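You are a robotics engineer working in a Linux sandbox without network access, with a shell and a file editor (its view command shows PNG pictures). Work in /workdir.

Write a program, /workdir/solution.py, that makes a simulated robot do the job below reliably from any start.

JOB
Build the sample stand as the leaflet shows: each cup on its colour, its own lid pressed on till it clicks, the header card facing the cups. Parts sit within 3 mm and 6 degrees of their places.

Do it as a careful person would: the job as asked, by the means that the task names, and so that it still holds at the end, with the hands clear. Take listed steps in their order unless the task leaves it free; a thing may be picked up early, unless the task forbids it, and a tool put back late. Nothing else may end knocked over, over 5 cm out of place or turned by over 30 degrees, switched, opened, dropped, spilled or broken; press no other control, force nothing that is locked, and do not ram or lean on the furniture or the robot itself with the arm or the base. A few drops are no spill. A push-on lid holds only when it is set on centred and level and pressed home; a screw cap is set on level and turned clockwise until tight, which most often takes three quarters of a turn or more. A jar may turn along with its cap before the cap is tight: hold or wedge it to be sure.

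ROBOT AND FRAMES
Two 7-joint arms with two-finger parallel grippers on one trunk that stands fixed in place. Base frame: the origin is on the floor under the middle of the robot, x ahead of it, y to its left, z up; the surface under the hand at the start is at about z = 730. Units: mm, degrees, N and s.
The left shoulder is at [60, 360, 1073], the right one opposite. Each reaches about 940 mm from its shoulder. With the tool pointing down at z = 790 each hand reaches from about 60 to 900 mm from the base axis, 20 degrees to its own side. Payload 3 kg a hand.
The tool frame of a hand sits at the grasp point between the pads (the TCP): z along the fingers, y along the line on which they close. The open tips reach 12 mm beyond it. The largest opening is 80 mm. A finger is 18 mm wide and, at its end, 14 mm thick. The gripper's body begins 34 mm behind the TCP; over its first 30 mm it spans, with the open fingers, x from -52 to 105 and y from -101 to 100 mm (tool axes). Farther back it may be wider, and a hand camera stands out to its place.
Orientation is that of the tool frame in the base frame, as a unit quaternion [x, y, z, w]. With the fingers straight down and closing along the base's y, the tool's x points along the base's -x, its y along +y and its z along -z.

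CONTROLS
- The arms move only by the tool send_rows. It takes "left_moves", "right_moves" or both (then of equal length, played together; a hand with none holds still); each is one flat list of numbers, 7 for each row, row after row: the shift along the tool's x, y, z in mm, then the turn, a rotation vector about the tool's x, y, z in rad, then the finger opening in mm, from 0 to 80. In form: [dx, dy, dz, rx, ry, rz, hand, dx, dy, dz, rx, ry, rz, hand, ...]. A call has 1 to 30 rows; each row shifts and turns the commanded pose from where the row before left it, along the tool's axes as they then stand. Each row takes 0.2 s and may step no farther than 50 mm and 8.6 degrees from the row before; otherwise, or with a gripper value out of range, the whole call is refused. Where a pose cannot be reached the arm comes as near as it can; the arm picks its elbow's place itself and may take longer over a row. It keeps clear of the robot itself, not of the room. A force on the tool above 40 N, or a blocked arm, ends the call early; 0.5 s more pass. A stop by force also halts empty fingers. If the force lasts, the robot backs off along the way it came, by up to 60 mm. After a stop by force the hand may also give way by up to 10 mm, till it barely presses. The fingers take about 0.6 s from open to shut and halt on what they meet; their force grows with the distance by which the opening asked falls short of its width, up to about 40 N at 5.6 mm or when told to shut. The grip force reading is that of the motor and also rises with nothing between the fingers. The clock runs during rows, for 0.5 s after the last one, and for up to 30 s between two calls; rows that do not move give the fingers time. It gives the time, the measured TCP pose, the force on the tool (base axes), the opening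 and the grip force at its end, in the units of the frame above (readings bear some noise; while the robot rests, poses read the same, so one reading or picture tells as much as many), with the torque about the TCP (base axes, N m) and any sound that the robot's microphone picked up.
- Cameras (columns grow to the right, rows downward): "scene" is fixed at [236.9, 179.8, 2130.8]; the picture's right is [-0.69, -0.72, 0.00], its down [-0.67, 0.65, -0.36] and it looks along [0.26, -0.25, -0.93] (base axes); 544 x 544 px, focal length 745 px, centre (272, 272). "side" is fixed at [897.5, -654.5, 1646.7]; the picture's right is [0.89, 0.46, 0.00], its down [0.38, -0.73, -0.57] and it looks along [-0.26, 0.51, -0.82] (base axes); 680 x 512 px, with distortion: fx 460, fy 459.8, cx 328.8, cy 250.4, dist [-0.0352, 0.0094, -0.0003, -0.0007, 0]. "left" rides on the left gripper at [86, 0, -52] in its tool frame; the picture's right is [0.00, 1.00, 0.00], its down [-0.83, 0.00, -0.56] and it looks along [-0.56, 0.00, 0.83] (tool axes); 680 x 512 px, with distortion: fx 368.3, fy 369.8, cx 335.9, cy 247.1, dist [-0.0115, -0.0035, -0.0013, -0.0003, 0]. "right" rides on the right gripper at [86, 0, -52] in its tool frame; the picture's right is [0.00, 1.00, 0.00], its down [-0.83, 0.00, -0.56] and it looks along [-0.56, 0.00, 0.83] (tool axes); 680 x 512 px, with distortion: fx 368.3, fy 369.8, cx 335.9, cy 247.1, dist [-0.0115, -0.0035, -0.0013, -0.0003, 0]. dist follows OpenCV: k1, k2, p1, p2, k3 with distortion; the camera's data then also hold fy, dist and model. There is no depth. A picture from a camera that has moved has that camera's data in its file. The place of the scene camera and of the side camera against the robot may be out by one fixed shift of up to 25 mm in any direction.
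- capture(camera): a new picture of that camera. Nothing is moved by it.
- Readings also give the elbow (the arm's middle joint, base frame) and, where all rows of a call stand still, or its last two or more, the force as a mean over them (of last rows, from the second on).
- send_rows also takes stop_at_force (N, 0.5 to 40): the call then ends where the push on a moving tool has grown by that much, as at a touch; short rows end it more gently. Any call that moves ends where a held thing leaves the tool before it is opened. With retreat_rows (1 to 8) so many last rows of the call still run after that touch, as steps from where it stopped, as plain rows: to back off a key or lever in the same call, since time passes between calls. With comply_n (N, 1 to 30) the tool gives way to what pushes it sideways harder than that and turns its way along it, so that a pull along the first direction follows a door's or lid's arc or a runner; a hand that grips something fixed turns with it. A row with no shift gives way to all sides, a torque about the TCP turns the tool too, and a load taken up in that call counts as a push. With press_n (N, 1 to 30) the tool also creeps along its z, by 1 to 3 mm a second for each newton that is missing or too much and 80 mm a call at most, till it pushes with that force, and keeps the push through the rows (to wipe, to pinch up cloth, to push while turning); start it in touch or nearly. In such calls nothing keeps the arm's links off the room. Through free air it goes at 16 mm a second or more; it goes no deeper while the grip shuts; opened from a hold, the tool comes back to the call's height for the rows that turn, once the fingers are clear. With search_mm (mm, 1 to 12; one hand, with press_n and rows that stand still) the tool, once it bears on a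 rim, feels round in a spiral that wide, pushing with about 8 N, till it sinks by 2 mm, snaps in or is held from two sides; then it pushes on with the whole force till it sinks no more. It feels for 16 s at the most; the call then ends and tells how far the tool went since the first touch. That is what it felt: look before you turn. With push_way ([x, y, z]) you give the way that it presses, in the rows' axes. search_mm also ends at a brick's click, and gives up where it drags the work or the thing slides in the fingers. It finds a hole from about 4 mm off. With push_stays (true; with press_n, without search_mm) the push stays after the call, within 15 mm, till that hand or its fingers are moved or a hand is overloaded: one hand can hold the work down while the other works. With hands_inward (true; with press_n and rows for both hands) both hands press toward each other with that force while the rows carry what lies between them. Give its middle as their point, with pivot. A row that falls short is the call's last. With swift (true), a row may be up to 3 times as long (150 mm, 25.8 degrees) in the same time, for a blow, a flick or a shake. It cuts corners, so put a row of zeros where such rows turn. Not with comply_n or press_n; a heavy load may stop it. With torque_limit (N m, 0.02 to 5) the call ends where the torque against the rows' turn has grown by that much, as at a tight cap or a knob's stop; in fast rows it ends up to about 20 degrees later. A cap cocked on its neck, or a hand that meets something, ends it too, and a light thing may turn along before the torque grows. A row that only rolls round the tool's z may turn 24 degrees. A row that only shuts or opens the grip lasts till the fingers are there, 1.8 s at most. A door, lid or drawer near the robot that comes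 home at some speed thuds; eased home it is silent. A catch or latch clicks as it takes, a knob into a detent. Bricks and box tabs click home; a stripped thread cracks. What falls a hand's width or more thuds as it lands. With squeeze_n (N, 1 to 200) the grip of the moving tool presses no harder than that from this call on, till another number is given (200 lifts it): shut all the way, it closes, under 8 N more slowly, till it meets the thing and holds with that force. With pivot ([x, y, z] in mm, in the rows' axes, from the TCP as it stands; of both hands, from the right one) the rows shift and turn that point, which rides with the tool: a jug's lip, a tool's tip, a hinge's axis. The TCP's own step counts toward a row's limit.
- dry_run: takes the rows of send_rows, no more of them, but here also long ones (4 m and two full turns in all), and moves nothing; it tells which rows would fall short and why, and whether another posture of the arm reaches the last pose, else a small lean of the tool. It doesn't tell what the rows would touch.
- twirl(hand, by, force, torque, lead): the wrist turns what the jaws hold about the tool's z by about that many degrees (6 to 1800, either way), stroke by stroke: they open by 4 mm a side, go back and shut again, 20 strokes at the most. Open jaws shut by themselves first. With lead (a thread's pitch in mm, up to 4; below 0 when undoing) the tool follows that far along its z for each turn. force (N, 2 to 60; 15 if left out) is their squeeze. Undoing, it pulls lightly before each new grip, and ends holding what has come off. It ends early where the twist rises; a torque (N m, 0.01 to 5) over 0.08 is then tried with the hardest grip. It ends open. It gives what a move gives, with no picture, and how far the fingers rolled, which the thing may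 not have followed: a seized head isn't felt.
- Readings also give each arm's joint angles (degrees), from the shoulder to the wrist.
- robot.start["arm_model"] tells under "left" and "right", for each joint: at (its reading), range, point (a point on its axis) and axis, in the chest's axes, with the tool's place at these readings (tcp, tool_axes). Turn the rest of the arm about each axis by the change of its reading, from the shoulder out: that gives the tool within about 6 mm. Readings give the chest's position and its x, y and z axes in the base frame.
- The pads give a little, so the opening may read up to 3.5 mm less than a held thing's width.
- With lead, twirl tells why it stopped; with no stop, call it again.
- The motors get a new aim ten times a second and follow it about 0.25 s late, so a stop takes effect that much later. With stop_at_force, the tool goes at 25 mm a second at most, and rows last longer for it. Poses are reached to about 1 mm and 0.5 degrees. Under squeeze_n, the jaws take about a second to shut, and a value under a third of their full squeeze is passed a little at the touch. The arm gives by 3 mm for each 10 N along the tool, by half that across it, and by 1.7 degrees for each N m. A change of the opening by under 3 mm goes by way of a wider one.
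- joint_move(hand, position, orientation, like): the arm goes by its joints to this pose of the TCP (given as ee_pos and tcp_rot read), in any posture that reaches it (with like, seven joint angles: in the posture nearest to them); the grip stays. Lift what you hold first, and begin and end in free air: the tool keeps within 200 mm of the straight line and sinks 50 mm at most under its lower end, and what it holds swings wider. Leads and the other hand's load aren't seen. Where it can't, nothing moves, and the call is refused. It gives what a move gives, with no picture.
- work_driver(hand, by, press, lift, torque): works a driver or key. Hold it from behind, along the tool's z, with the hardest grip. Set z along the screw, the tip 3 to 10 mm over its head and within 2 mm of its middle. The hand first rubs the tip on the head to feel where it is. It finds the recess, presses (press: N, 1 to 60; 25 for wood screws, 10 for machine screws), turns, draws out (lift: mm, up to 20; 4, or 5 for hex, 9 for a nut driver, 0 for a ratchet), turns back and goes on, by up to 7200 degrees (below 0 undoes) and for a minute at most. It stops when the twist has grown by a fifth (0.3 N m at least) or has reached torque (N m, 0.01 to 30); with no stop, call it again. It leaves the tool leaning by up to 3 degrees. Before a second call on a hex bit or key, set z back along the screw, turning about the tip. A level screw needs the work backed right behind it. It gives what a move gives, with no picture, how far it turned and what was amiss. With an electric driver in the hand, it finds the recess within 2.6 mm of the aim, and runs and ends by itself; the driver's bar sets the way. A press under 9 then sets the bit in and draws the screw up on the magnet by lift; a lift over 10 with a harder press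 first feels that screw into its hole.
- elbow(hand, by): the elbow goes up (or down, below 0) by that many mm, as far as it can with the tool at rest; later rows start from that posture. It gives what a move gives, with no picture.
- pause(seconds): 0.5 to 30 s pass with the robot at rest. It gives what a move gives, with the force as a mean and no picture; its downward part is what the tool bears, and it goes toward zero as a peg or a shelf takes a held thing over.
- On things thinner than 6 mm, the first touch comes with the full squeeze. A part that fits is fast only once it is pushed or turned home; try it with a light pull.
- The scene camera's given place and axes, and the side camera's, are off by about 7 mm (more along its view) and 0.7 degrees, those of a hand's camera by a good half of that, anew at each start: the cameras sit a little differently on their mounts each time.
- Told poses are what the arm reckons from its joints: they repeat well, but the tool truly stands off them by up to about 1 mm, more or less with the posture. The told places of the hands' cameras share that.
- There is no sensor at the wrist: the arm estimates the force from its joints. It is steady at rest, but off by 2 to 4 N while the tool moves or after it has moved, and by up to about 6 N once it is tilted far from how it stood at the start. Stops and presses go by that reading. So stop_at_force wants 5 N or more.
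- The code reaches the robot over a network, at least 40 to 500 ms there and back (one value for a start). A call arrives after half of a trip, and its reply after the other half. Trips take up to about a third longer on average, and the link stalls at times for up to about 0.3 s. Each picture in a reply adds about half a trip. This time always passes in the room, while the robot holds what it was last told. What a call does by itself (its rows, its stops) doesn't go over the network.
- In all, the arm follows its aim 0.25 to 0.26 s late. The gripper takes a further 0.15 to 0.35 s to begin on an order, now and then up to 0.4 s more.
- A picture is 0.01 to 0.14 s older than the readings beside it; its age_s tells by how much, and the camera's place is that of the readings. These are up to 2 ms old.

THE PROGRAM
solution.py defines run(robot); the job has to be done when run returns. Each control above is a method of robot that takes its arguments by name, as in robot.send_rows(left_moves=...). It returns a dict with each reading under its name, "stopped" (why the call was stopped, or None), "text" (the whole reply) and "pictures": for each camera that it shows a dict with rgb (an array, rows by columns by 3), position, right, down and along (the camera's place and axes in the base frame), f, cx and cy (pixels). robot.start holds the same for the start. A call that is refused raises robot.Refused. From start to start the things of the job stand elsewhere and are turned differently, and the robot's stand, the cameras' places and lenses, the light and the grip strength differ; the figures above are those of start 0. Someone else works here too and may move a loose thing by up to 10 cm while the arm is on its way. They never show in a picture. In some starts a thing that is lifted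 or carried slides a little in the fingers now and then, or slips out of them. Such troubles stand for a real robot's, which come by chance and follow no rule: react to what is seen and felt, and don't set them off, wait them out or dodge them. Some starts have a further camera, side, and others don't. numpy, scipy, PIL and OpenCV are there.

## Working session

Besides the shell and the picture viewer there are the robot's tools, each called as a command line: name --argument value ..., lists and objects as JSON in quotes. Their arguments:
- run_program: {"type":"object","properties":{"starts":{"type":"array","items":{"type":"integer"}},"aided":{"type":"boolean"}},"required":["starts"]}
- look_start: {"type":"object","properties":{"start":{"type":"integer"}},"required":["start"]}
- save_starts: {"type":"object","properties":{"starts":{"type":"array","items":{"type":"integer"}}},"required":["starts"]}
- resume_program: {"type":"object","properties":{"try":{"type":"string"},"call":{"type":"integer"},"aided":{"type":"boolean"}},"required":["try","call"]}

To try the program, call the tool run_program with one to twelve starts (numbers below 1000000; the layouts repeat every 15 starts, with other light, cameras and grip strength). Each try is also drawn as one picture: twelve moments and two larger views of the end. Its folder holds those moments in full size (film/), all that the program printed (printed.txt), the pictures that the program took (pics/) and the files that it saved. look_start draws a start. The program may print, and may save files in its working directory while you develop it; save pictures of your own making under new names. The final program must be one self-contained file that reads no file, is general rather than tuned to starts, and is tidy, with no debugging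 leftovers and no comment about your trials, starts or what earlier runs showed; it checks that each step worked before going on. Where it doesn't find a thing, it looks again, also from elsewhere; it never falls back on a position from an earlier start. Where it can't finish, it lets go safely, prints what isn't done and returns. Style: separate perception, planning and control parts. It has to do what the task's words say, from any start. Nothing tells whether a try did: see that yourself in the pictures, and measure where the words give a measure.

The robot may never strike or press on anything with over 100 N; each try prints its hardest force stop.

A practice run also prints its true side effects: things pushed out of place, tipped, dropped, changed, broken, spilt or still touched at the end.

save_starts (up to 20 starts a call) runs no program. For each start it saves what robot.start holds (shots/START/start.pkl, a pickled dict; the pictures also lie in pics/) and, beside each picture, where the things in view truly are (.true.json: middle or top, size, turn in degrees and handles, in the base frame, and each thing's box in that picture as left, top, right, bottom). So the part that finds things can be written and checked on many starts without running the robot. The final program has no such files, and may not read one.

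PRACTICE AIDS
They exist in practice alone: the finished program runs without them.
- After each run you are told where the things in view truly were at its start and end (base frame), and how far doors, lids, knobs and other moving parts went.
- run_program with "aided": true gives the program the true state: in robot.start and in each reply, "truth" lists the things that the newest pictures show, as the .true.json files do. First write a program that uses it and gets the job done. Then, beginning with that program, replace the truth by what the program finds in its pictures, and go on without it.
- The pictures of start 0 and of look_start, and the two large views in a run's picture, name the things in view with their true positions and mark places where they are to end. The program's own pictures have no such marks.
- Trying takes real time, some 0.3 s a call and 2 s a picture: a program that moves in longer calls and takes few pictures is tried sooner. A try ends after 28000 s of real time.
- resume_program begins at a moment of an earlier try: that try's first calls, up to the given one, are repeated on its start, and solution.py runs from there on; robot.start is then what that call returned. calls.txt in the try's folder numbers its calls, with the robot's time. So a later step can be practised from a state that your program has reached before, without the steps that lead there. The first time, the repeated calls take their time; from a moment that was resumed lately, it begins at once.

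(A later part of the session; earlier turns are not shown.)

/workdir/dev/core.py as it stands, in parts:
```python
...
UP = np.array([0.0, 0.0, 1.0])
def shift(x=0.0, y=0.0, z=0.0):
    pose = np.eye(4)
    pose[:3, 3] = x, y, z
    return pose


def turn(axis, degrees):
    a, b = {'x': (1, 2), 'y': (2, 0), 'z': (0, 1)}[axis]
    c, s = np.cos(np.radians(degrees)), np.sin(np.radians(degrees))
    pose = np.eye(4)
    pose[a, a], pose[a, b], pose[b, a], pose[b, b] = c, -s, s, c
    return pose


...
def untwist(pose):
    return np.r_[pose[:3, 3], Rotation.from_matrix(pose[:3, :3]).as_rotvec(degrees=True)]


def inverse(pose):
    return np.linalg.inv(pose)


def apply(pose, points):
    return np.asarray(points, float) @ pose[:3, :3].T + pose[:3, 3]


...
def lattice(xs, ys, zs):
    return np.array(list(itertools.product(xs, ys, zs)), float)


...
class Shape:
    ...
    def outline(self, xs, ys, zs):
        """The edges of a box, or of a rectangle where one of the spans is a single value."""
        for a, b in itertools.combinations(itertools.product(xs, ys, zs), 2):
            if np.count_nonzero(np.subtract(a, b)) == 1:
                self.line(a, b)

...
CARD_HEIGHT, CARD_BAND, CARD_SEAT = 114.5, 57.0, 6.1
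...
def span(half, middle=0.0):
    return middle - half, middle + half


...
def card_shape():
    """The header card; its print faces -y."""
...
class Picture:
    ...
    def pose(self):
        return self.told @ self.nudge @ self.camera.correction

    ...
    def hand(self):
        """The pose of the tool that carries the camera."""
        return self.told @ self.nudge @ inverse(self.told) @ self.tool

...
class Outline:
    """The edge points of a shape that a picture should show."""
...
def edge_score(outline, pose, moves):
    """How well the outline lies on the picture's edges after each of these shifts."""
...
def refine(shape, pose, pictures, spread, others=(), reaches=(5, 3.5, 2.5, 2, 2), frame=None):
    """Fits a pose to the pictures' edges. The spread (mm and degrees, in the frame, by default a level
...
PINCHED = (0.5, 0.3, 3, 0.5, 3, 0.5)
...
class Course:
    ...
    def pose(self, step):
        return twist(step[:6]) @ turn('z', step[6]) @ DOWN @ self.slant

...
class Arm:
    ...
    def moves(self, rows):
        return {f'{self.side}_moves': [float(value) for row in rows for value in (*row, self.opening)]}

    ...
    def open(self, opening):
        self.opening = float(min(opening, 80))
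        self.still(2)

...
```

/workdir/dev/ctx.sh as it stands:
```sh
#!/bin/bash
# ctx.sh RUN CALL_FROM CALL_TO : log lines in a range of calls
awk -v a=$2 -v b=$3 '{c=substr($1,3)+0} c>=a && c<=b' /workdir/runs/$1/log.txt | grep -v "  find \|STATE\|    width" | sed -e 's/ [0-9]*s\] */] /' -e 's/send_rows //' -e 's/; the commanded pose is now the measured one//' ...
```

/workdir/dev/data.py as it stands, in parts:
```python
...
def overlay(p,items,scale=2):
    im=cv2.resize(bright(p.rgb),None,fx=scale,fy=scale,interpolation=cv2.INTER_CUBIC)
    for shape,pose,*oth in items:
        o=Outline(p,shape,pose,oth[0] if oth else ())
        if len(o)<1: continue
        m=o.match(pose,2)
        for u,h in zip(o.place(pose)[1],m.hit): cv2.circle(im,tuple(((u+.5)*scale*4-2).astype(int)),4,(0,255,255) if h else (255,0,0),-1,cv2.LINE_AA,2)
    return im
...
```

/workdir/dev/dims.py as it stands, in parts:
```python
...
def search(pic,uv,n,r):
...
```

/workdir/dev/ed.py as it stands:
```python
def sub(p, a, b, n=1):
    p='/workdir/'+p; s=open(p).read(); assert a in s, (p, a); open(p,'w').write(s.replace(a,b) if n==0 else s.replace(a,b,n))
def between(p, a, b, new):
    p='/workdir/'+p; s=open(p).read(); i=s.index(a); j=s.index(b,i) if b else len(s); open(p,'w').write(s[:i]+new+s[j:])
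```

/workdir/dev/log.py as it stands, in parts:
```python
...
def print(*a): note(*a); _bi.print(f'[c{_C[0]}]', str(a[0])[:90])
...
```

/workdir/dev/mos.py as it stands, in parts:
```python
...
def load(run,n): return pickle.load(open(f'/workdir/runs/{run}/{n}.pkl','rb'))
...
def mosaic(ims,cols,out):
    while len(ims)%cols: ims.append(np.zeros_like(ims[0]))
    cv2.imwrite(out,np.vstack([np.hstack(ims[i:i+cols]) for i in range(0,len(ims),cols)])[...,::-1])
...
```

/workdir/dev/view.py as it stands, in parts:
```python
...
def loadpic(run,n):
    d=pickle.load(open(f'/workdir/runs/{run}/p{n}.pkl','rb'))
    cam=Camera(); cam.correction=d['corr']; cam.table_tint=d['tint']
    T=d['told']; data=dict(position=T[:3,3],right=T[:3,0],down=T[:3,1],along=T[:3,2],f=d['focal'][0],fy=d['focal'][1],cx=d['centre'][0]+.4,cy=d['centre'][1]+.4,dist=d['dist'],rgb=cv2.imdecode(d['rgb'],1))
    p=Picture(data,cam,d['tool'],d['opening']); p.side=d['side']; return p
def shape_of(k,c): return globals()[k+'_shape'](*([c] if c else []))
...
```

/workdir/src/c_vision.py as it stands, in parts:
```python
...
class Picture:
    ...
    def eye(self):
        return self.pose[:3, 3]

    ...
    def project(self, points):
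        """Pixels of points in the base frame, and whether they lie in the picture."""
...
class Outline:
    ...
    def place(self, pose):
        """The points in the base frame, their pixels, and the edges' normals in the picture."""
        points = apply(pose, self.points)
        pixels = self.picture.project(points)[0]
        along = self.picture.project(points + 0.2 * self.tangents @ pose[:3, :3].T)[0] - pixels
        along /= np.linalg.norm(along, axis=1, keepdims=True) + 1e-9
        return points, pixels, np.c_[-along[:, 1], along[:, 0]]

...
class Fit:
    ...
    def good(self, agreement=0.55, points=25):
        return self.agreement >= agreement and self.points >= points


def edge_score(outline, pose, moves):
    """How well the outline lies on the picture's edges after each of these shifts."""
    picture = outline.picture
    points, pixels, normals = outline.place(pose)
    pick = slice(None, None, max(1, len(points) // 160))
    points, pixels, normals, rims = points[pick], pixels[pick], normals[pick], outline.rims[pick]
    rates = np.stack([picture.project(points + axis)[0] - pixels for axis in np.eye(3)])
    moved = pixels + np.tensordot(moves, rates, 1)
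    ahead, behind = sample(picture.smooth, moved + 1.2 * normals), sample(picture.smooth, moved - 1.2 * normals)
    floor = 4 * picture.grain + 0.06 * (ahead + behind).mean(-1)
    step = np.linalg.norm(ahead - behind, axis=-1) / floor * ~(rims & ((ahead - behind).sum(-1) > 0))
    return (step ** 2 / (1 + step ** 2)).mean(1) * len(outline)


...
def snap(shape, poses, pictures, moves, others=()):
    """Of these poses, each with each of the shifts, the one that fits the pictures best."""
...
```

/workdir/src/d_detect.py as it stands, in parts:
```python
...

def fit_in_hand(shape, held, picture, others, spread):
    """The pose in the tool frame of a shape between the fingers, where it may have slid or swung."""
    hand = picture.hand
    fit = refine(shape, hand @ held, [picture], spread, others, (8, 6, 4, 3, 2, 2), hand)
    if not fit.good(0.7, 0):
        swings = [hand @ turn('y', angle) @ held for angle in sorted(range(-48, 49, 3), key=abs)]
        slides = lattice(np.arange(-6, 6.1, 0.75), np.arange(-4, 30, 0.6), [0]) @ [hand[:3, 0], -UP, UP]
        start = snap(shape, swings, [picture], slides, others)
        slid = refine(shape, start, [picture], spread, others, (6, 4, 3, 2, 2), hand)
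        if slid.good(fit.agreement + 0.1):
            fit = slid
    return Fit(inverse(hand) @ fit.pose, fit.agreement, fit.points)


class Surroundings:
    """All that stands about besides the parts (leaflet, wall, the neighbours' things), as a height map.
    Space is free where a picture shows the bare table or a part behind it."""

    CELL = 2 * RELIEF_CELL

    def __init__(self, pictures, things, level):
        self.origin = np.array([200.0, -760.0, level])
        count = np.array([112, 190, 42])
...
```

```bash
cd /workdir/dev; cat > t61.py <<'EOF'
from view import *
shape=card_shape()
p=loadpic('043_start8',182); d=pickle.load(open('/workdir/runs/043_start8/f182_hand_card.pkl','rb')); hand=p.hand; held=d['start']
print('     ',' '.join(f'{z:4d}' for z in range(0,32,2)))
R=[]
for a in range(-42,43,6):
    row=[]
    for z in range(0,32,2):
        g=refine(shape,shift(z=-z)@hand@turn('y',a)@held,[p],PINCHED,[],(6,4,3,2,2),hand); row.append(g.agreement); R.append((g.agreement*g.points/(g.points+30),g))
    print(f'{a:4d} ',' '.join(f'{v:.2f}' for v in row))
R.sort(key=lambda r:-r[0])
for s,g in R[:6]: print(round(g.agreement,2),g.points,untwist(inverse(hand)@g.pose@inverse(held)).round(1))
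cv2.imwrite('/tmp/a.png',overlay(p,[(shape,R[0][1].pose,[])],2)[:,:,::-1])
mosaic([overlay(p,[(shape,R[0][1].pose,[])],2)],1,'/tmp/v.png')
EOF
python3 t61.py
```

```text
         0    2    4    6    8   10   12   14   16   18   20   22   24   26   28   30
 -42  0.49 0.64 0.64 0.59 0.51 0.44 0.36 0.31 0.29 0.30 0.24 0.10 0.06 0.06 0.08 0.03
 -36  0.65 0.70 0.65 0.61 0.49 0.41 0.37 0.35 0.34 0.30 0.29 0.25 0.05 0.05 0.05 0.04
 -30  0.66 0.71 0.66 0.65 0.49 0.37 0.37 0.34 0.34 0.33 0.33 0.32 0.04 0.06 0.07 0.06
 -24  0.66 0.71 0.68 0.64 0.47 0.35 0.33 0.32 0.35 0.34 0.32 0.29 0.28 0.04 0.05 0.03
 -18  0.58 0.69 0.70 0.62 0.45 0.42 0.36 0.35 0.34 0.31 0.34 0.31 0.05 0.04 0.04 0.03
 -12  0.66 0.74 0.75 0.71 0.46 0.40 0.39 0.37 0.38 0.36 0.35 0.32 0.31 0.02 0.02 0.01
  -6  0.64 0.54 0.66 0.61 0.48 0.45 0.40 0.38 0.39 0.37 0.35 0.34 0.29 0.15 0.32 0.01
   0  0.54 0.57 0.58 0.54 0.38 0.34 0.33 0.33 0.31 0.29 0.30 0.28 0.26 0.14 0.13 0.02
   6  0.55 0.59 0.61 0.41 0.36 0.31 0.31 0.30 0.31 0.25 0.30 0.17 0.15 0.16 0.12 0.03
  12  0.58 0.60 0.56 0.35 0.36 0.34 0.34 0.29 0.19 0.20 0.18 0.18 0.18 0.20 0.17 0.04
  18  0.62 0.63 0.59 0.35 0.31 0.34 0.34 0.35 0.36 0.33 0.26 0.24 0.22 0.09 0.05 0.03
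  24  0.79 0.78 0.81 0.41 0.40 0.34 0.37 0.35 0.32 0.35 0.30 0.21 0.27 0.08 0.05 0.05
  30  0.75 0.76 0.78 0.56 0.54 0.50 0.49 0.44 0.40 0.35 0.31 0.29 0.29 0.18 0.05 0.05
  36  0.75 0.77 0.74 0.63 0.60 0.57 0.54 0.49 0.47 0.40 0.34 0.34 0.29 0.23 0.04 0.07
  42  0.82 0.82 0.75 0.67 0.65 0.63 0.49 0.44 0.43 0.39 0.37 0.34 0.32 0.30 0.03 0.04
0.81 120 [-0.   0.2  3.6 -0.3 23.6  0. ]
0.78 128 [ 0.   0.1  2.  -0.3 23.9  0. ]
0.79 122 [-0.   0.1  0.  -0.3 24.   0. ]
0.75 153 [  0.1   0.4   3.3  -0.2 -10.9  -0. ]
0.74 153 [  0.    0.2   2.   -0.2 -11.8   0.1]
0.78 111 [ 0.   0.2  3.9 -0.3 30.   0. ]
```

View /tmp/v.png

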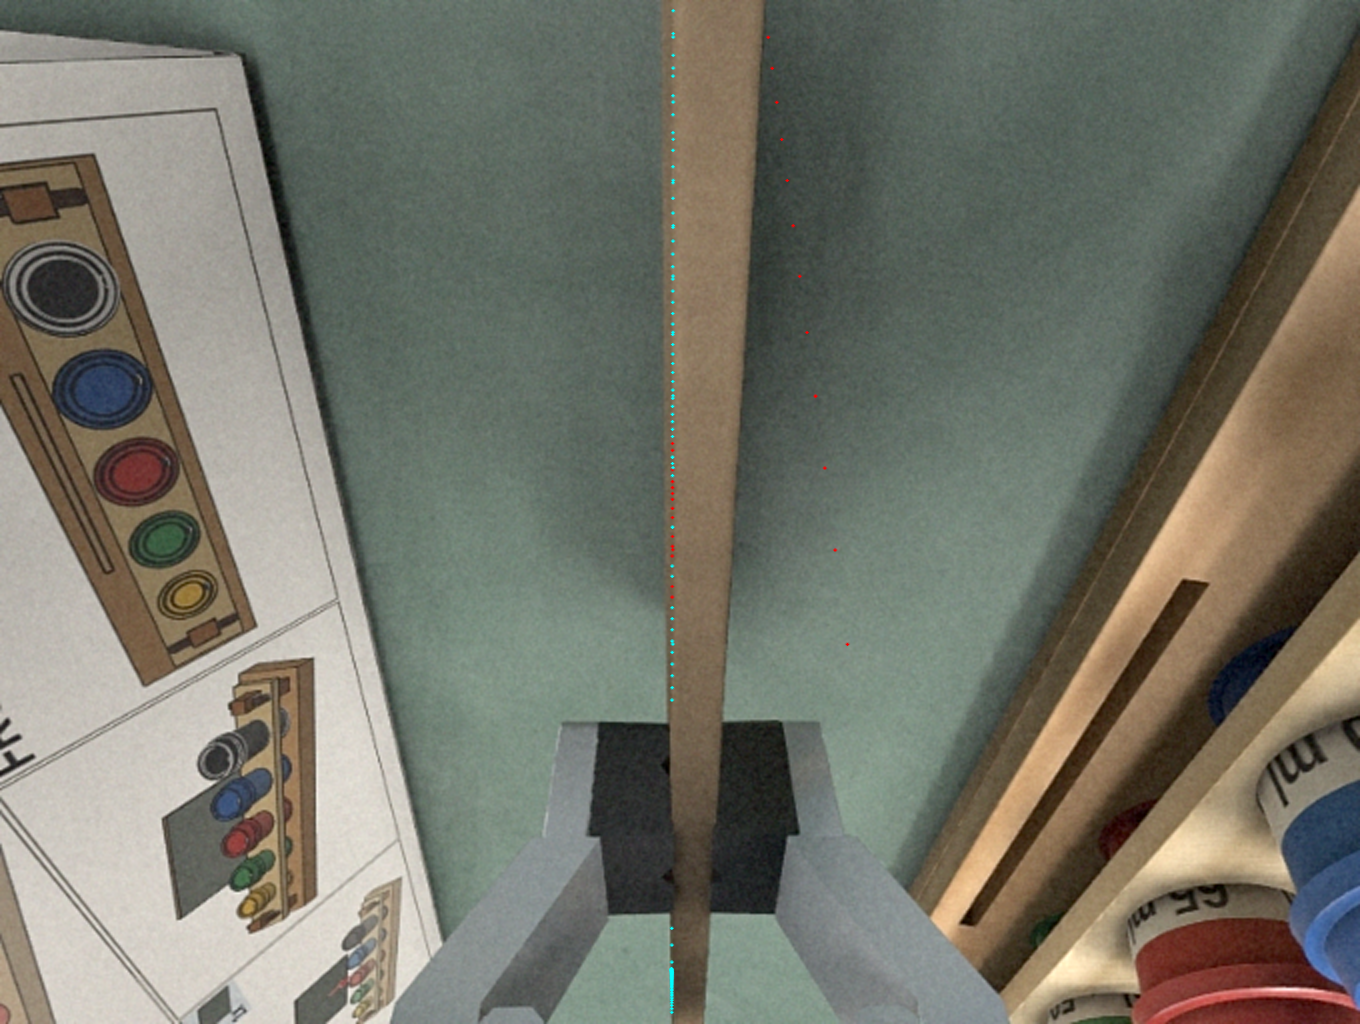

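```bash
cd /workdir; grep -h "hand card" runs/0[2-4]*/log.txt | awk '{print $7}' | sort | awk -F/ '{printf "%s/%s ", $1,$2}'; echo; grep "hand " runs/0[3-4]*/log.txt | python3 -c "
import sys,re
for l in sys.stdin:
    m=re.search(r'moved \[(.*)\]',l)
    if m and ' hand ' in l:
        v=[float(x) for x in m.group(1).split()]
        if (abs(v[0])>2 or abs(v[2])>3.5 or abs(v[4])>5) and 'cup' not in l: print(l.split('/')[1], re.sub(r' +',' ',l.split(':',1)[1].strip())[:130])
"; grep -h "TAKE card" runs/04*/log.txt | cut -c1-120
```

```text
0.68/242 0.69/237 0.74/121 0.77/234 0.77/242 0.78/165 0.79/230 0.80/128 0.80/233 0.82/141 0.83/140 0.83/168 0.83/226 0.84/119 0.84/133 0.84/137 0.84/179 0.84/241 0.85/138 0.85/140 0.85/140 0.85/144 0.85/162 0.85/236 0.86/121 0.86/126 0.86/132 0.86/138 0.86/146 0.86/224 0.87/142 0.87/148 0.87/175 0.87/198 0.87/200 0.87/227 0.88/130 0.88/138 0.88/140 0.88/146 0.88/148 0.88/166 0.88/169 0.88/170 0.88/186 0.88/198 0.88/241 0.89/123 0.89/136 0.89/137 0.89/139 0.89/224 0.90/106 0.90/119 0.90/134 0.90/136 0.90/144 0.90/148 0.90/174 0.90/203 0.91/133 0.92/131 0.92/136 0.92/137 0.92/137 0.92/142 0.92/142 0.92/144 0.92/144 0.92/146 0.92/186 0.92/196 0.92/227 0.93/128 0.93/130 0.93/135 0.93/137 0.93/142 0.93/146 0.93/148 0.93/150 0.94/132 0.94/134 0.94/134 0.94/135 0.94/136 0.94/137 0.94/140 0.94/142 0.94/144 0.94/144 0.94/160 0.94/165 0.94/200 0.94/36 0.94/99 0.95/106 0.95/128 0.95/132 0.95/134 0.95/140 0.95/142 0.95/142 0.95/146 0.95/148 0.95/198 0.95/198 0.95/38 0.96/132 0.96/146 0.96/146 0.96/148 0.96/186 0.97/136 0.97/144 0.97/146 0.97/148 0.97/148 0.97/148 0.97/36 0.97/36 0.97/36 0.97/36 0.97/36 0.97/36 0.97/36 0.97/36 0.97/36 0.97/36 0.97/38 0.98/130 0.98/130 1.00/36 1.00/36 1.00/36 1.00/36 1.00/36 1.00/36 1.00/36 1.00/36 1.00/36 1.00/36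 1.00/36 1.00/36 1.00/36 1.00/36 1.00/36 1.00/36 1.00/36 1.00/36 1.00/36 1.00/36 1.00/36 1.00/36 1.00/36 1.00/36 1.00/36 1.00/36 1.00/37 1.00/38 1.00/38 
030_start15 [c478 p140 1488s] hand card agree 0.69/237 moved [ 0.3 0.07 4.24 0.04 0.33 -0.08]
030_start16 [c122 p37 351s] hand peg agree 0.76/58 moved [ 5.34 0.05 -2.1 -0.04 -3.15 0.16]
030_start16 [c131 p39 383s] hand peg agree 0.89/57 moved [-6.17 0.13 -2.65 0.05 2.28 -0.13]
030_start16 [c479 p149 1535s] hand green lid agree 0.15/116 moved [ 5.38 -0.01 -4.57 -0.01 23.21 0. ]
030_start19 [c150 p46 508s] hand peg agree 0.94/95 moved [-6.06 0.12 7.03 0.1 22.58 0. ]
030_start21 [c517 p150 1567s] hand red lid agree 0.32/127 moved [-4.57 -0.14 1.48 0.04 23.74 0.03]
030_start21 [c520 p151 1574s] hand red lid agree 0.33/127 moved [-4.59 -0.11 1.4 0.07 23.96 0.02]
030_start21 [c526 p153 1589s] hand red lid agree 0.32/127 moved [-4.64 -0.06 1.43 0.11 23.86 -0. ]
030_start24 [c110 p31 278s] hand peg agree 0.74/34 moved [-6.11 -0.25 3.09 0.1 8.54 0.28]
030_start24 [c207 p66 580s] hand peg agree 0.40/90 moved [ -5.43 -0.13 6.75 0.08 -24.99 0.07]
030_start24 [c267 p88 792s] hand peg agree 0.41/90 moved [ -4.83 -0.1 5.8 -0.01 -26.76 0.23]
030_start24 [c327 p110 1015s] hand peg agree 0.39/92 moved [ -6.22 -0.17 8.64 0.08 -25.13 -0.03]
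030_start24 [c330 p111 1020s] hand peg agree 0.36/92 moved [ -6.1 -0.08 8.27 0.05 -24.53 0.02]
030_start24 [c333 p112 1026s] hand peg agree 0.35/92 moved [ -6.3 -0.01 8.86 0.02 -25.32 0.05]
031_start17 [c144 p35 415s] hand peg agree 0.97/58 moved [ 2.05 0.01 0.86 -0.01 0.18 -0.05]
032_start13 [c89 p21 299s] hand upright agree 0.68/180 moved [ 6.45 0.1 -0.5 -0.18 1.65 0.17]
032_start13 [c173 p42 472s] hand peg agree 0.91/58 moved [ 2.77 -0. 2.18 0.05 1.84 0.03]
032_start18 [c418 p102 1103s] hand green lid agree 0.26/117 moved [ 5.3 -0. -3.95 -0.14 24.28 0.03]
032_start19 [c160 p36 494s] hand peg agree 0.75/76 moved [-0.09 -0.01 4.27 -0.08 -2.36 0.07]
032_start19 [c459 p104 1185s] hand red lid agree 0.83/135 moved [-3.21 0.08 0.58 0.13 -0.54 -0.05]
032_start21 [c132 p32 401s] hand peg agree 0.92/99 moved [ 2.58 0.15 0.77 -0.03 -8.76 -0.32]
032_start21 [c173 p42 502s] hand peg agree 0.60/104 moved [ 0.78 0.32 7.84 -0.11 22.23 -0.34]
032_start21 [c176 p43 513s] hand peg agree 0.68/108 moved [-0.28 0.11 2.18 -0.09 -6.14 -0.2 ]
032_start22 [c617 p139 1597s] hand card agree 0.85/162 moved [-1.06 -0.08 11.68 0.27 -0.21 0.11]
032_start25 [c249 p61 682s] hand peg agree 0.73/60 moved [ 2.93 -0.01 0.87 -0.09 0.74 0.1 ]
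032_start29 [c163 p39 469s] hand peg agree 0.49/99 moved [ 4.62 -0.12 -4.05 0.02 -25.71 -0.1 ]
032_start29 [c174 p41 497s] hand peg agree 0.53/97 moved [-1.29 0.16 0.08 0.04 25.21 -0.13]
032_start29 [c179 p42 513s] hand peg agree 0.81/101 moved [ 2.88 0.03 3.29 0.03 10.07 0.39]
040_start24 [c418 p102 852s] hand peg agree 0.33/89 moved [-6.01 -0.1 3.02 -0.03 36.59 -0.24]
040_start25 [c215 p54 471s] hand peg agree 0.85/101 moved [ 4.45 0.02 0.84 -0.03 2.43 0.07]
040_start26 [c115 p28 242s] hand shelf agree 0.99/286 moved [-0.04 -0.11 5.81 -0.08 0.01 -0.01]
043_start17 [c138 p33 348s] hand peg agree 0.74/97 moved [-0.69 0.21 -0.79 0.61 37.38 -0.23]
043_start21 [c205 p49 437s] hand shelf agree 0.36/161 moved [-6.04 -0.09 4.5 0.1 -0.24 -0.09]
043_start21 [c355 p84 716s] hand peg agree 0.67/89 moved [-0.01 0.17 4.68 -0.52 -1.13 0.88]
043_start21 [c362 p86 734s] hand peg agree 0.89/114 moved [ 4.91 -0.1 2.42 0.08 17.84 0.13]
043_start24 [c306 p74 694s] hand peg agree 0.75/80 moved [ 4.18 0.09 -2.25 0.07 -1.85 -0.06]
043_start8 [c797 p182 1601s] hand card agree 0.74/121 moved [-4.5 0.08 3.42 -0.37 29.87 0.05]
[c630 p147 1354s] TAKE card right cost 0.0 at [ 815. -212.  829.] lean 0 roll 23 w 5.0 19   [60.8, 29.0, -32.0, 114.8, 2
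[c957 p232 1980s] TAKE card right cost 1.1 at [ 841. -241.  829.] lean 0 roll 39 w 5.0 19   [2.6, 30.1, 27.6, 111.5, -20
[c574 p136 1148s] TAKE card right cost 5.3 at [ 869. -229.  829.] lean 9 roll -142 w 5.0 21  TIP [33.7, 36.5, 18.9, 98.4
[c256 p59 507s] TAKE card right cost 0.0 at [ 820. -321.  830.] lean 0 roll 42 w 5.0 19   [-26.9, 26.5, 44.8, 141.6, -47
[c810 p186 1490s] TAKE card right cost 0.0 at [ 730. -322.  830.] lean 0 roll 42 w 5.0 19   [1.7, 64.1, 64.1, 84.7, -59.
[c826 p188 1513s] TAKE card right cost 0.0 at [ 820. -321.  830.] lean 0 roll 43 w 5.0 19   [-24.9, 61.4, 47.2, 66.0, -4
[c933 p220 1855s] TAKE card right cost 3.8 at [ 877. -359.  830.] lean 9 roll 48 w 5.0 21  TIP [58.0, 25.6, -44.2, 124.4
[c885 p200 1944s] TAKE card right cost 0.0 at [ 816. -212.  829.] lean 0 roll 23 w 5.0 19   [34.7, 24.5, -4.7, 116.1, 2.
[c330 p80 673s] TAKE card right cost 0.0 at [ 828. -330.  829.] lean 0 roll 51 w 5.0 19   [-17.4, 18.9, 31.8, 135.6, -21
[c1216 p297 2434s] TAKE card right cost 0.0 at [ 728. -412.  829.] lean 0 roll 118 w 5.0 19   [-9.8, 20.7, 30.2, 126.1, 
[c1231 p299 2465s] TAKE card right cost 0.0 at [ 829. -330.  829.] lean 0 roll 51 w 5.0 19   [-8.8, 54.2, 18.1, 64.2, -1
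[c783 p179 1576s] TAKE card right cost 4.5 at [ 881. -260.  829.] lean 14 roll 43 w 5.0 22  TIP [-8.2, 25.7, 34.2, 120.2
```

```bash
cd /workdir; cp -r src src_v6; sed -n 40,133p src/c_vision.py; sed -n 142,152p src/c_vision.py; grep -n "class Shape" -A75 src/a_geom.py | sed -n 1,110p
```

```text
        return twist(np.median(self.mounts, axis=0))


class Picture:
    """One picture of a hand camera."""

    def __init__(self, data, camera, tool, opening):
        self.camera, self.opening = camera, opening
        self.told = shift(*data['position'])
        self.told[:3, :3] = Rotation.from_matrix(np.array([data['right'], data['down'], data['along']]).T).as_matrix()
        camera.mounts.append(untwist(inverse(tool) @ self.told))
        self.tool = self.told @ inverse(camera.told_mount)
        self.nudge = np.eye(4)
        self.focal = np.array([data['f'], data.get('fy', data['f'])])
        self.centre = np.array([data['cx'], data['cy']]) - 0.4
        self.distortion = np.array(data.get('dist', np.zeros(5)), float)
        self.rgb = np.asarray(data['rgb'])
        self.smooth = cv2.GaussianBlur(self.rgb.astype(np.float32), (0, 0), 0.8)
        self.size = np.array(self.rgb.shape[1::-1])
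        self.grain = np.median(np.linalg.norm(self.smooth[::4, 1:] - self.smooth[::4, :-1], axis=2))
        self.fingers = finger_shape(opening)

    @property
    def pose(self):
        return self.told @ self.nudge @ self.camera.correction

    @property
    def eye(self):
        return self.pose[:3, 3]

    @property
    def hand(self):
        """The pose of the tool that carries the camera."""
        return self.told @ self.nudge @ inverse(self.told) @ self.tool

    def project(self, points):
        """Pixels of points in the base frame, and whether they lie in the picture."""
        local = apply(inverse(self.pose), points)
        depth = np.maximum(local[..., 2], 1.0)
        x, y = (np.clip(local[..., i] / depth, -1.5, 1.5) for i in (0, 1))
        k1, k2, p1, p2, k3 = self.distortion
        r2 = x * x + y * y
        radial = 1 + r2 * (k1 + r2 * (k2 + r2 * k3))
        bent = np.stack([x * radial + 2 * p1 * x * y + p2 * (r2 + 2 * x * x),
                         y * radial + p1 * (r2 + 2 * y * y) + 2 * p2 * x * y], -1)
        pixels = bent * self.focal + self.centre
        return pixels, (local[..., 2] > 20) & np.all((pixels > 4) & (pixels < self.size - 5), axis=-1)

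    def on_level(self, pixels, z):
        """Where the rays through these pixels meet a level plane."""
        matrix = np.array([[self.focal[0], 0, self.centre[0]], [0, self.focal[1], self.centre[1]], [0, 0, 1]])
        plain = cv2.undistortPoints(np.array(pixels, float).reshape(-1, 1, 2), matrix, self.distortion)[:, 0]
        rays = np.c_[plain, np.ones(len(plain))] @ self.pose[:3, :3].T
        return self.eye + rays * (z - self.eye[2]) / np.minimum(rays[:, 2:], -1e-3)

    @cached_property
    def hues(self):
        red, green, blue = cv2.split(cv2.GaussianBlur(self.smooth, (0, 0), 1.0) + 4)
        return np.log(np.dstack([red / green, blue / green, (red + green + blue) / 3]))

    @cached_property
    def tints(self):
        """For each pixel, one bit for each tint that it may be."""
        hues = self.hues - self.camera.table_tint.astype(np.float32)
        bits = np.zeros(self.rgb.shape[:2], np.uint16)
        for tint, ranges in TINTS.items():
            bits[cv2.inRange(hues, *np.array(ranges).T) > 0] |= BIT[tint]
        return bits

    def silhouette(self, pairs):
        """The pixels that these (shape, pose) pairs take up."""
        mask = np.zeros(self.rgb.shape[:2], np.uint8)
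        for shape, pose in pairs:
            for body, _ in shape.solids:
                corners = apply(pose, body.corners)
                if apply(inverse(self.pose), corners)[:, 2].max() > 20:
                    cv2.fillConvexPoly(mask, cv2.convexHull(self.project(corners)[0].round().astype(np.int32)), 1)
        return cv2.dilate(mask, np.ones((5, 5), np.uint8)) > 0

    def covered(self, points, others, grow=0.6):
        """Which points lie behind the fingers or behind other (shape, pose) pairs."""
        hidden = np.zeros(len(points), bool)
        for shape, pose in [(self.fingers, self.hand), *others]:
            into = inverse(pose)
            free = np.flatnonzero(~hidden)
            hidden[free] = shape.hides(apply(into, points[free]), apply(into, self.eye), grow)
        return hidden


def lookup(image, pixels):
    columns, rows = (np.clip(pixels[..., i].round().astype(int), 0, image.shape[1 - i] - 1) for i in (0, 1))
    return image[rows, columns]


class Outline:
    """The edge points of a shape that a picture should show."""

    def __init__(self, picture, shape, pose, others=(), own_fingers=False):
        self.picture = picture
        eye = apply(inverse(pose), picture.eye)
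        points, tangents, rims = shape.edges(eye)
        keep = np.flatnonzero(picture.project(apply(pose, points))[1])
        if not own_fingers:
            keep = keep[~shape.hides(points[keep], eye)]
            keep = keep[~picture.covered(apply(pose, points[keep]), others)]
143:class Shape:
144-    """A thing's solids with their hollows, and the edges and colours that a picture shows of it.
145-    It looks the same after a turn by its period (0 if it is round), and stands so high above the table.
146-    A doubtful share of its patches of colour may look wrong, and it may lean by its slack about its x.
147-    However it has fallen, it looks as if its z were no farther from upright than its greatest tilt."""
148-
149-    def __init__(self, spacing=2.0, period=360, stand=0.0, greatest_tilt=180):
150-        self.spacing, self.period, self.stand, self.greatest_tilt = spacing, period, stand, greatest_tilt
151-        self.doubtful, self.slack = 0.0, 0.0
152-        self.solids, self.cones, self.tubes, self.patches, self.marks, self.coats = [], [], [], [], [], []
153-        self.points, self.tangents = np.zeros((0, 3)), np.zeros((0, 3))
154-
155-    def paint(self, tint, spots, wanted=True):
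156-        """Spots that show this tint or, if it is not wanted, anything else."""
157-        self.patches.append((tint, np.array(list(spots), float), wanted))
158-
159-    def coat(self, tint, spots, normals=(0, 0, 0)):
160-        """Spots that show this tint in any pose: toward their normals or, without any, to all sides."""
161-        self.coats.append((tint, spots, np.broadcast_to(normals, spots.shape)))
162-
163-    def mark(self, tint, point, area):
164-        """A patch of colour by which the thing can be picked out."""
165-        self.marks.append((tint, np.array(point, float), area))
166-
167-    def solid(self, body, *hollows):
168-        self.solids.append((body, hollows))
169-
170-    def line(self, a, b):
171-        a, b = np.array(a, float), np.array(b, float)
172-        length = np.linalg.norm(b - a)
173-        count = max(2, int(length / self.spacing + 0.37))
174-        inset = min(1.2, length / 4) / length
175-        self.points = np.r_[self.points, a + np.linspace(inset, 1 - inset, count)[:, None] * (b - a)]
176-        self.tangents = np.r_[self.tangents, np.tile((b - a) / length, (count, 1))]
177-
178-    def outline(self, xs, ys, zs):
179-        """The edges of a box, or of a rectangle where one of the spans is a single value."""
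180-        for a, b in itertools.combinations(itertools.product(xs, ys, zs), 2):
181-            if np.count_nonzero(np.subtract(a, b)) == 1:
182-                self.line(a, b)
183-
184-    def circle(self, x, y, z, radius, count=48):
185-        self.points = np.r_[self.points, ring(radius, z, count, x, y)]
186-        self.tangents = np.r_[self.tangents, np.cross([0, 0, 1], ring(1, 0, count))]
187-
188-    def cone(self, zs, radii, *hollows):
189-        self.solid(Convex.cone(0, 0, zs, radii), *hollows)
190-        self.cones.append((zs, radii))
191-
192-    def tube(self, z, radius, thickness):
193-        """A rolled rim."""
194-        core = Shape()
195-        core.circle(0, 0, z, radius, 56)
196-        self.tubes.append((core, thickness))
197-
198-    def edges(self, eye):
199-        """Edge points and tangents, with the silhouettes of round bodies as seen from the eye, and which
200-        of them belong to a rim: those run so that the bright rim is always on the same side."""
201-        points, tangents = [self.points], [self.tangents]
202-        for core, thickness in self.tubes:
203-            across = np.cross(core.tangents, eye - core.points)
204-            across *= thickness / np.linalg.norm(across, axis=1, keepdims=True)
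205-            points += [core.points + across, core.points - across]
206-            tangents += [core.tangents, -core.tangents]
207-        first, last = len(self.points), sum(map(len, points))
208-        for (z0, z1), (r0, r1) in self.cones:
209-            level = r0 + (r1 - r0) / (z1 - z0) * (eye[2] - z0)
210-            spread = np.arccos(np.clip(level / max(np.hypot(*eye[:2]), 1e-6), -1, 1))
211-            for angle in np.arctan2(eye[1], eye[0]) + np.array([spread, -spread]):
212-                a, b = (np.array([r * np.cos(angle), r * np.sin(angle), z]) for r, z in ((r0, z0), (r1, z1)))
213-                steps = np.linspace(0.15, 0.85, max(2, int((z1 - z0) / self.spacing + 0.37)))
214-                points.append(a + steps[:, None] * (b - a))
215-                tangents.append(np.tile((b - a) / np.linalg.norm(b - a), (len(steps), 1)))
216-        index = np.arange(sum(map(len, points)))
217-        return np.vstack(points), np.vstack(tangents), (index >= first) & (index < last)
218-
```

```bash
cd /workdir/dev; cat > t61.py <<'EOF'
from view import *
shape=card_shape()
top=card_shape(); top.spacing=1.0; top.outline(span(79.7),span(2.5),(CARD_HEIGHT,))
p=loadpic('043_start8',182); d=pickle.load(open('/workdir/runs/043_start8/f182_hand_card.pkl','rb')); hand=p.hand; held=d['start']
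print(apply(inverse(hand),p.eye), untwist(held))
for s in (shape,top):
  for x in (0,4,6,8,12):
    print(x,' '.join(f'{g.agreement:.2f}/{g.points}' for z in range(0,20,2) for g in [refine(s,shift(z=-z)@hand@shift(x)@held,[p],PINCHED,[],(6,4,3,2,2),hand)]))
g=refine(top,shift(z=-10)@hand@shift(8)@held,[p],PINCHED,[],(6,4,3,2,2),hand); print(untwist(inverse(hand)@g.pose@inverse(held)))
mosaic([overlay(p,[(top,g.pose,[])],1),overlay(p,[(top,shift(z=-10)@hand@shift(8)@held,[])],1)],2,'/tmp/v.png')
EOF
python3 t61.py
```

```text
[ 85.25  -2.24 -50.58] [ -0.08   0.08  96.09 179.93   0.29   0.08]
0 0.54/198 0.57/200 0.58/206 0.54/197 0.38/212 0.34/217 0.33/221 0.33/218 0.31/223 0.29/225
4 0.47/145 0.62/157 0.61/153 0.55/152 0.35/172 0.35/161 0.30/181 0.29/203 0.26/222 0.27/223
6 0.72/120 0.63/123 0.60/127 0.49/131 0.44/135 0.42/139 0.40/141 0.41/139 0.39/142 0.38/144
8 0.71/119 0.62/124 0.60/126 0.46/130 0.44/136 0.42/140 0.40/143 0.40/141 0.39/142 0.38/146
12 0.71/120 0.65/124 0.60/126 0.51/132 0.45/136 0.40/139 0.39/141 0.40/139 0.38/141 0.37/145
0 0.39/318 0.49/379 0.46/389 0.40/399 0.21/420 0.21/431 0.18/448 0.18/438 0.17/451 0.16/460
4 0.37/315 0.48/342 0.46/342 0.41/347 0.20/381 0.18/386 0.16/397 0.16/397 0.16/411 0.16/419
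6 0.53/295 0.50/300 0.48/313 0.39/327 0.20/354 0.18/364 0.18/376 0.17/361 0.16/374 0.16/379
8 0.54/297 0.49/304 0.45/312 0.38/330 0.20/350 0.19/364 0.17/380 0.17/364 0.16/375 0.16/381
12 0.53/294 0.50/299 0.48/312 0.39/325 0.20/351 0.19/364 0.17/374 0.17/361 0.16/373 0.15/379
[ 8.14  1.36  9.5   0.35  0.47 -0.15]
```

View /tmp/v.png

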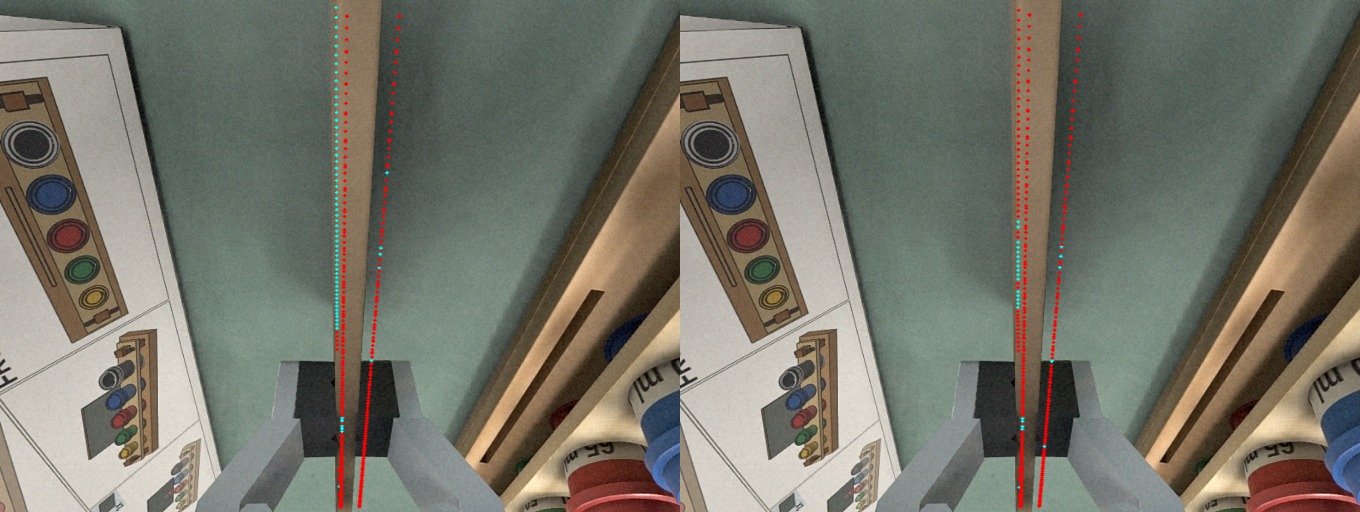

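```bash
cd /workdir/dev; python3 - <<'EOF'
from ed import *
between('src/d_detect.py','def fit_in_hand','class Surroundings','''def fit_in_hand(shape, held, picture, others, spread):
    """The pose in the tool frame of a shape between the fingers, where it may have slid or swung."""
    def fit_from(start):
        return refine(shape, start, [picture], spread, others, (8, 6, 4, 3, 2, 2), hand)

    hand = picture.hand
    fit = fit_from(hand @ held)
    if not fit.good(0.85):
        slid = max((fit_from(hand @ shift(x) @ held) for x in (-4, -2, 2, 4)), key=lambda fit: fit.agreement)
        if slid.good(fit.agreement + 0.02 + 6 / (slid.points + 1)):
            fit = slid
    if not fit.good(0.7, 0):
        down = hand[2, 1] * hand[:3, 1] - UP
        swings = [hand @ turn('y', angle) @ held for angle in sorted(range(-48, 49, 3), key=abs)]
        slides = lattice(np.arange(-15, 15.1, 0.75), np.arange(-4, 30, 0.75), [0]) @ [np.cross(hand[:3, 1], down), down, UP]
        slid = fit_from(snap(shape, swings, [picture], slides, others))
        if slid.good(fit.agreement + 0.1):
            fit = slid
    return Fit(inverse(hand) @ fit.pose, fit.agreement, fit.points)


''')
sub('src/c_vision.py','''    rates = np.stack([picture.project(points + axis)[0] - pixels for axis in np.eye(3)])
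    moved = pixels + np.tensordot(moves, rates, 1)
''','''    moved = picture.project(points + moves[:, None])[0]
''')
sub('src/c_vision.py','''    points, pixels, normals = outline.place(pose)
    pick = slice(None, None, max(1, len(points) // 160))
    points, pixels, normals, rims = points[pick], pixels[pick], normals[pick], outline.rims[pick]
''','''    points, _, normals = outline.place(pose)
    pick = slice(None, None, max(1, len(points) // 160))
    points, normals, rims = points[pick], normals[pick], outline.rims[pick]
''')
EOF
./build.sh; cat > t61.py <<'EOF'
from view import *
import time,re
def one(run,n,kind,show=False):
    p=loadpic(run,n); d=pickle.load(open(f'/workdir/runs/{run}/f{n}_hand_{kind}.pkl','rb')); shape=shape_of(d['kind'],d['colour'])
    t=time.time(); g=fit_in_hand(shape,d['start'],p,[],PINCHED)
    print(run,n,kind,round(g.agreement,2),g.points,untwist(g.pose@inverse(d['start'])).round(1),'was',untwist(d['pose']@inverse(d['start'])).round(1),round(time.time()-t,1))
    return overlay(p,[(shape,p.hand@g.pose,[])],1)
ims=[one(*a) for a in (('043_start8',182,'card'),('043_start17',33,'peg'),('043_start21',49,'shelf'),('043_start21',84,'peg'),('043_start21',86,'peg'),('040_start24',102,'peg'))]
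mosaic([cv2.resize(i,None,fx=.7,fy=.7,interpolation=cv2.INTER_AREA) for i in ims],3,'/tmp/v.png')
EOF
python3 t61.py
```

```text
043_start8 182 card 0.57 198 [ 0.1  0.1  0.2 -0.3 -0.4  0.1] was [-4.5  0.1  3.4 -0.4 29.9  0.1] 1.8
043_start17 33 peg 0.92 131 [ 2.1  0.1 -0.8 -0.4  1.8  0.7] was [-0.7  0.2 -0.8  0.6 37.4 -0.2] 0.1
043_start21 49 shelf 0.35 185 [ 9.9 -0.   4.9  0.  -0.2 -0.1] was [-6.  -0.1  4.5  0.1 -0.2 -0.1] 2.9
043_start21 84 peg 0.67 89 [-0.   0.2  4.7 -0.5 -1.1  0.9] was [-0.   0.2  4.7 -0.5 -1.1  0.9] 1.3
043_start21 86 peg 0.91 113 [ 7.8 -0.1  2.5  0.   8.6 -0. ] was [ 4.9 -0.1  2.4  0.1 17.8  0.1] 1.6
040_start24 102 peg 0.31 89 [-14.8  -0.   11.4  -0.1  39.3  -0.1] was [-6.  -0.1  3.  -0.  36.6 -0.2] 1.9
```

View /tmp/v.png

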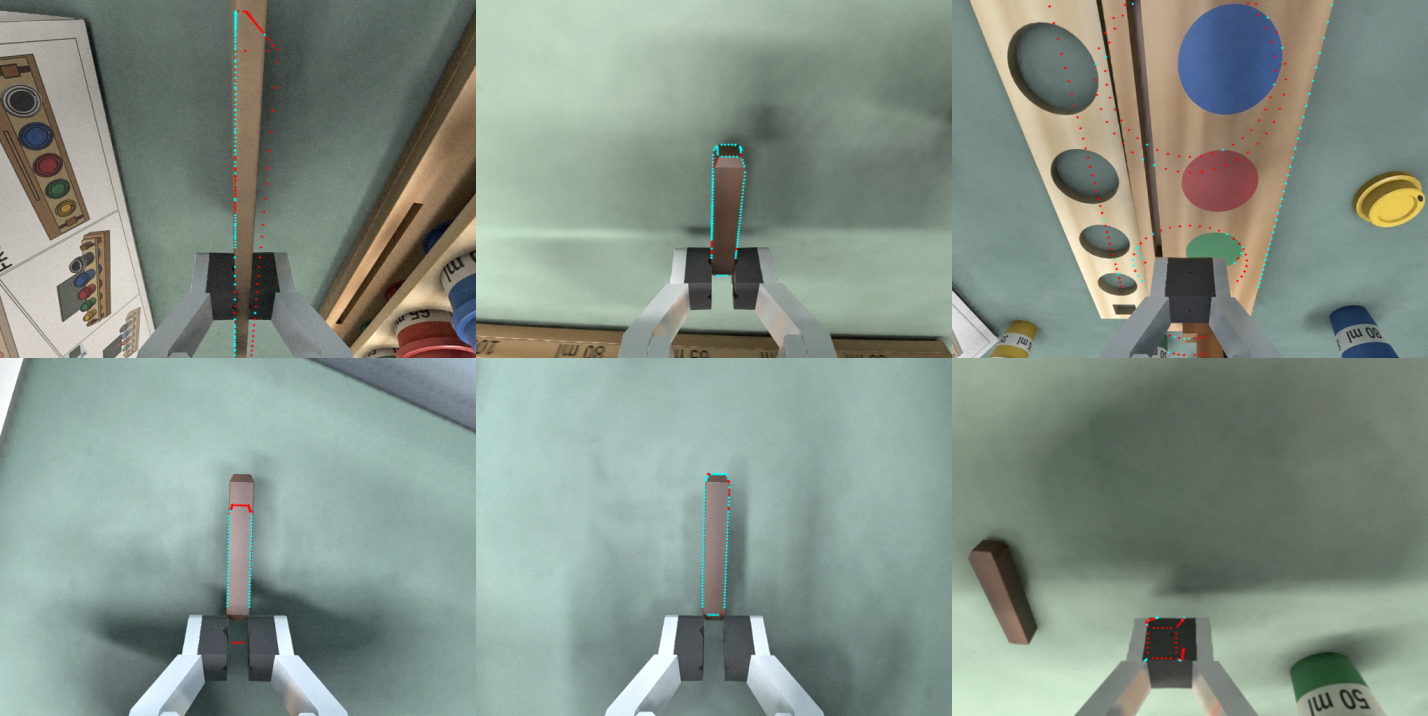

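```bash
cd /workdir; dev/ctx.sh 043_start21 340 372 200; cd dev; cat > t61.py <<'EOF'
from view import *
shape=card_shape()
top=card_shape(); top.spacing=1.0; top.outline(span(79.7),span(2.5),(CARD_HEIGHT,))
p=loadpic('043_start8',182); d=pickle.load(open('/workdir/runs/043_start8/f182_hand_card.pkl','rb')); hand=p.hand; held=d['start']
for s in (shape,top):
  for x in (0,4,6,8,12):
    print(x,' '.join(f'{g.agreement:.2f}/{g.points}' for z in range(0,20,2) for g in [refine(s,hand@shift(x,0,z)@held,[p],PINCHED,[],(6,4,3,2,2),hand)]))
down = hand[2, 1] * hand[:3, 1] - UP
slides = lattice(np.arange(-15, 15.1, 0.75), np.arange(-4, 30, 0.75), [0]) @ [np.cross(hand[:3, 1], down), down, UP]
for s in (shape,top):
  for a in range(-48,49,12):
    q=hand@turn('y',a)@held; o=Outline(p,s,q,[]); sc=edge_score(o,q,slides)/(len(o)+10); print(a,len(o),sc.max().round(2),(slides[sc.argmax()]@hand[:3,:3]).round(1))
EOF
python3 t61.py
```

```text
[c345 p82] TAKE peg right cost 18.4 at [ 915. -323. 746.] lean 28 roll 160 w 8.8 38 rough [-28.7, 36.5, 28.1, 98.7, -21.8, 50.1, -150.2]
[c348 p83] see peg agree 0.65/153 moved [ 0.13 0.06 -0.07 -0. 0. 1.3 ]
[c350 p83] settle [-0.53 0.26 0.33 -0.14 0.03 0.1 ]
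[c351 p83] feel short -0.66 F [ 0.4 -0.5 1.4]
[c353 p83] shut 7.9 22.8
[c355 p84] hand peg agree 0.67/89 moved [-0.01 0.17 4.68 -0.52 -1.13 0.88]
[c355 p84] lifted peg 7.9 22.5
[c359 p85] hand peg agree 0.67/93 moved [-0. -0.04 2.64 -0.12 -0.4 0.26]
[c362 p86] hand peg agree 0.89/114 moved [ 4.91 -0.1 2.42 0.08 17.84 0.13]
[c363 p86] {'stop_at_force': 5} stopped in row 12 (right hand): touch
[c363 p86] feel short 2.35 F [ 0.4 -0.3 2.1]
0 0.54/198 0.56/200 0.53/207 0.53/219 0.67/209 0.68/208 0.68/206 0.69/207 0.70/208 0.70/210
4 0.47/145 0.57/162 0.56/162 0.42/112 0.68/150 0.69/211 0.69/210 0.70/210 0.68/151 0.69/150
6 0.72/120 0.69/125 0.51/129 0.19/139 0.78/130 0.85/133 0.71/131 0.86/132 0.89/132 0.79/133
8 0.71/119 0.60/124 0.68/128 0.68/140 0.90/147 0.76/132 0.80/135 0.46/134 0.85/135 0.87/134
12 0.71/120 0.70/124 0.68/132 0.69/141 0.69/137 0.94/137 0.86/130 0.96/134 0.86/132 0.80/133
0 0.39/318 0.40/327 0.45/419 0.61/399 0.78/344 0.79/345 0.79/347 0.78/343 0.78/343 0.77/403
4 0.37/315 0.37/286 0.44/369 0.62/412 0.78/352 0.78/353 0.77/351 0.67/352 0.79/354 0.78/351
6 0.53/295 0.51/311 0.42/352 0.64/398 0.83/327 0.83/332 0.83/330 0.83/331 0.84/335 0.83/334
8 0.54/297 0.52/310 0.38/354 0.48/399 0.75/334 0.82/335 0.84/335 0.81/335 0.83/334 0.82/335
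12 0.53/294 0.51/310 0.51/354 0.73/395 0.94/334 0.94/342 0.74/335 0.75/336 0.78/335 0.79/335
-48 72 0.28 [-14.1   0.   -3.9]
-36 72 0.31 [-14.1   0.   -3.9]
-24 71 0.35 [-13.4   0.   -3.9]
-12 74 0.39 [-14.8   0.    1.3]
0 196 0.34 [-14.7  -0.   13.2]
12 149 0.37 [-14.1   0.   -3.9]
24 111 0.42 [-14.8  -0.    3.5]
36 89 0.36 [-14.8   0.   -3.9]
48 70 0.3 [-14.8   0.   -3.1]
-48 261 0.3 [-13.4   0.   -3.9]
-36 255 0.33 [-14.1   0.   -3.9]
-24 250 0.38 [-13.4   0.   -3.9]
-12 247 0.44 [-14.8   0.    1.3]
0 365 0.46 [-14.   -0.   13.9]
12 307 0.44 [-14.1   0.   -3.9]
24 187 0.63 [-14.8  -0.    9.5]
36 135 0.54 [-14.8   0.   -0.2]
48 92 0.44 [-14.8   0.   -3.1]
```

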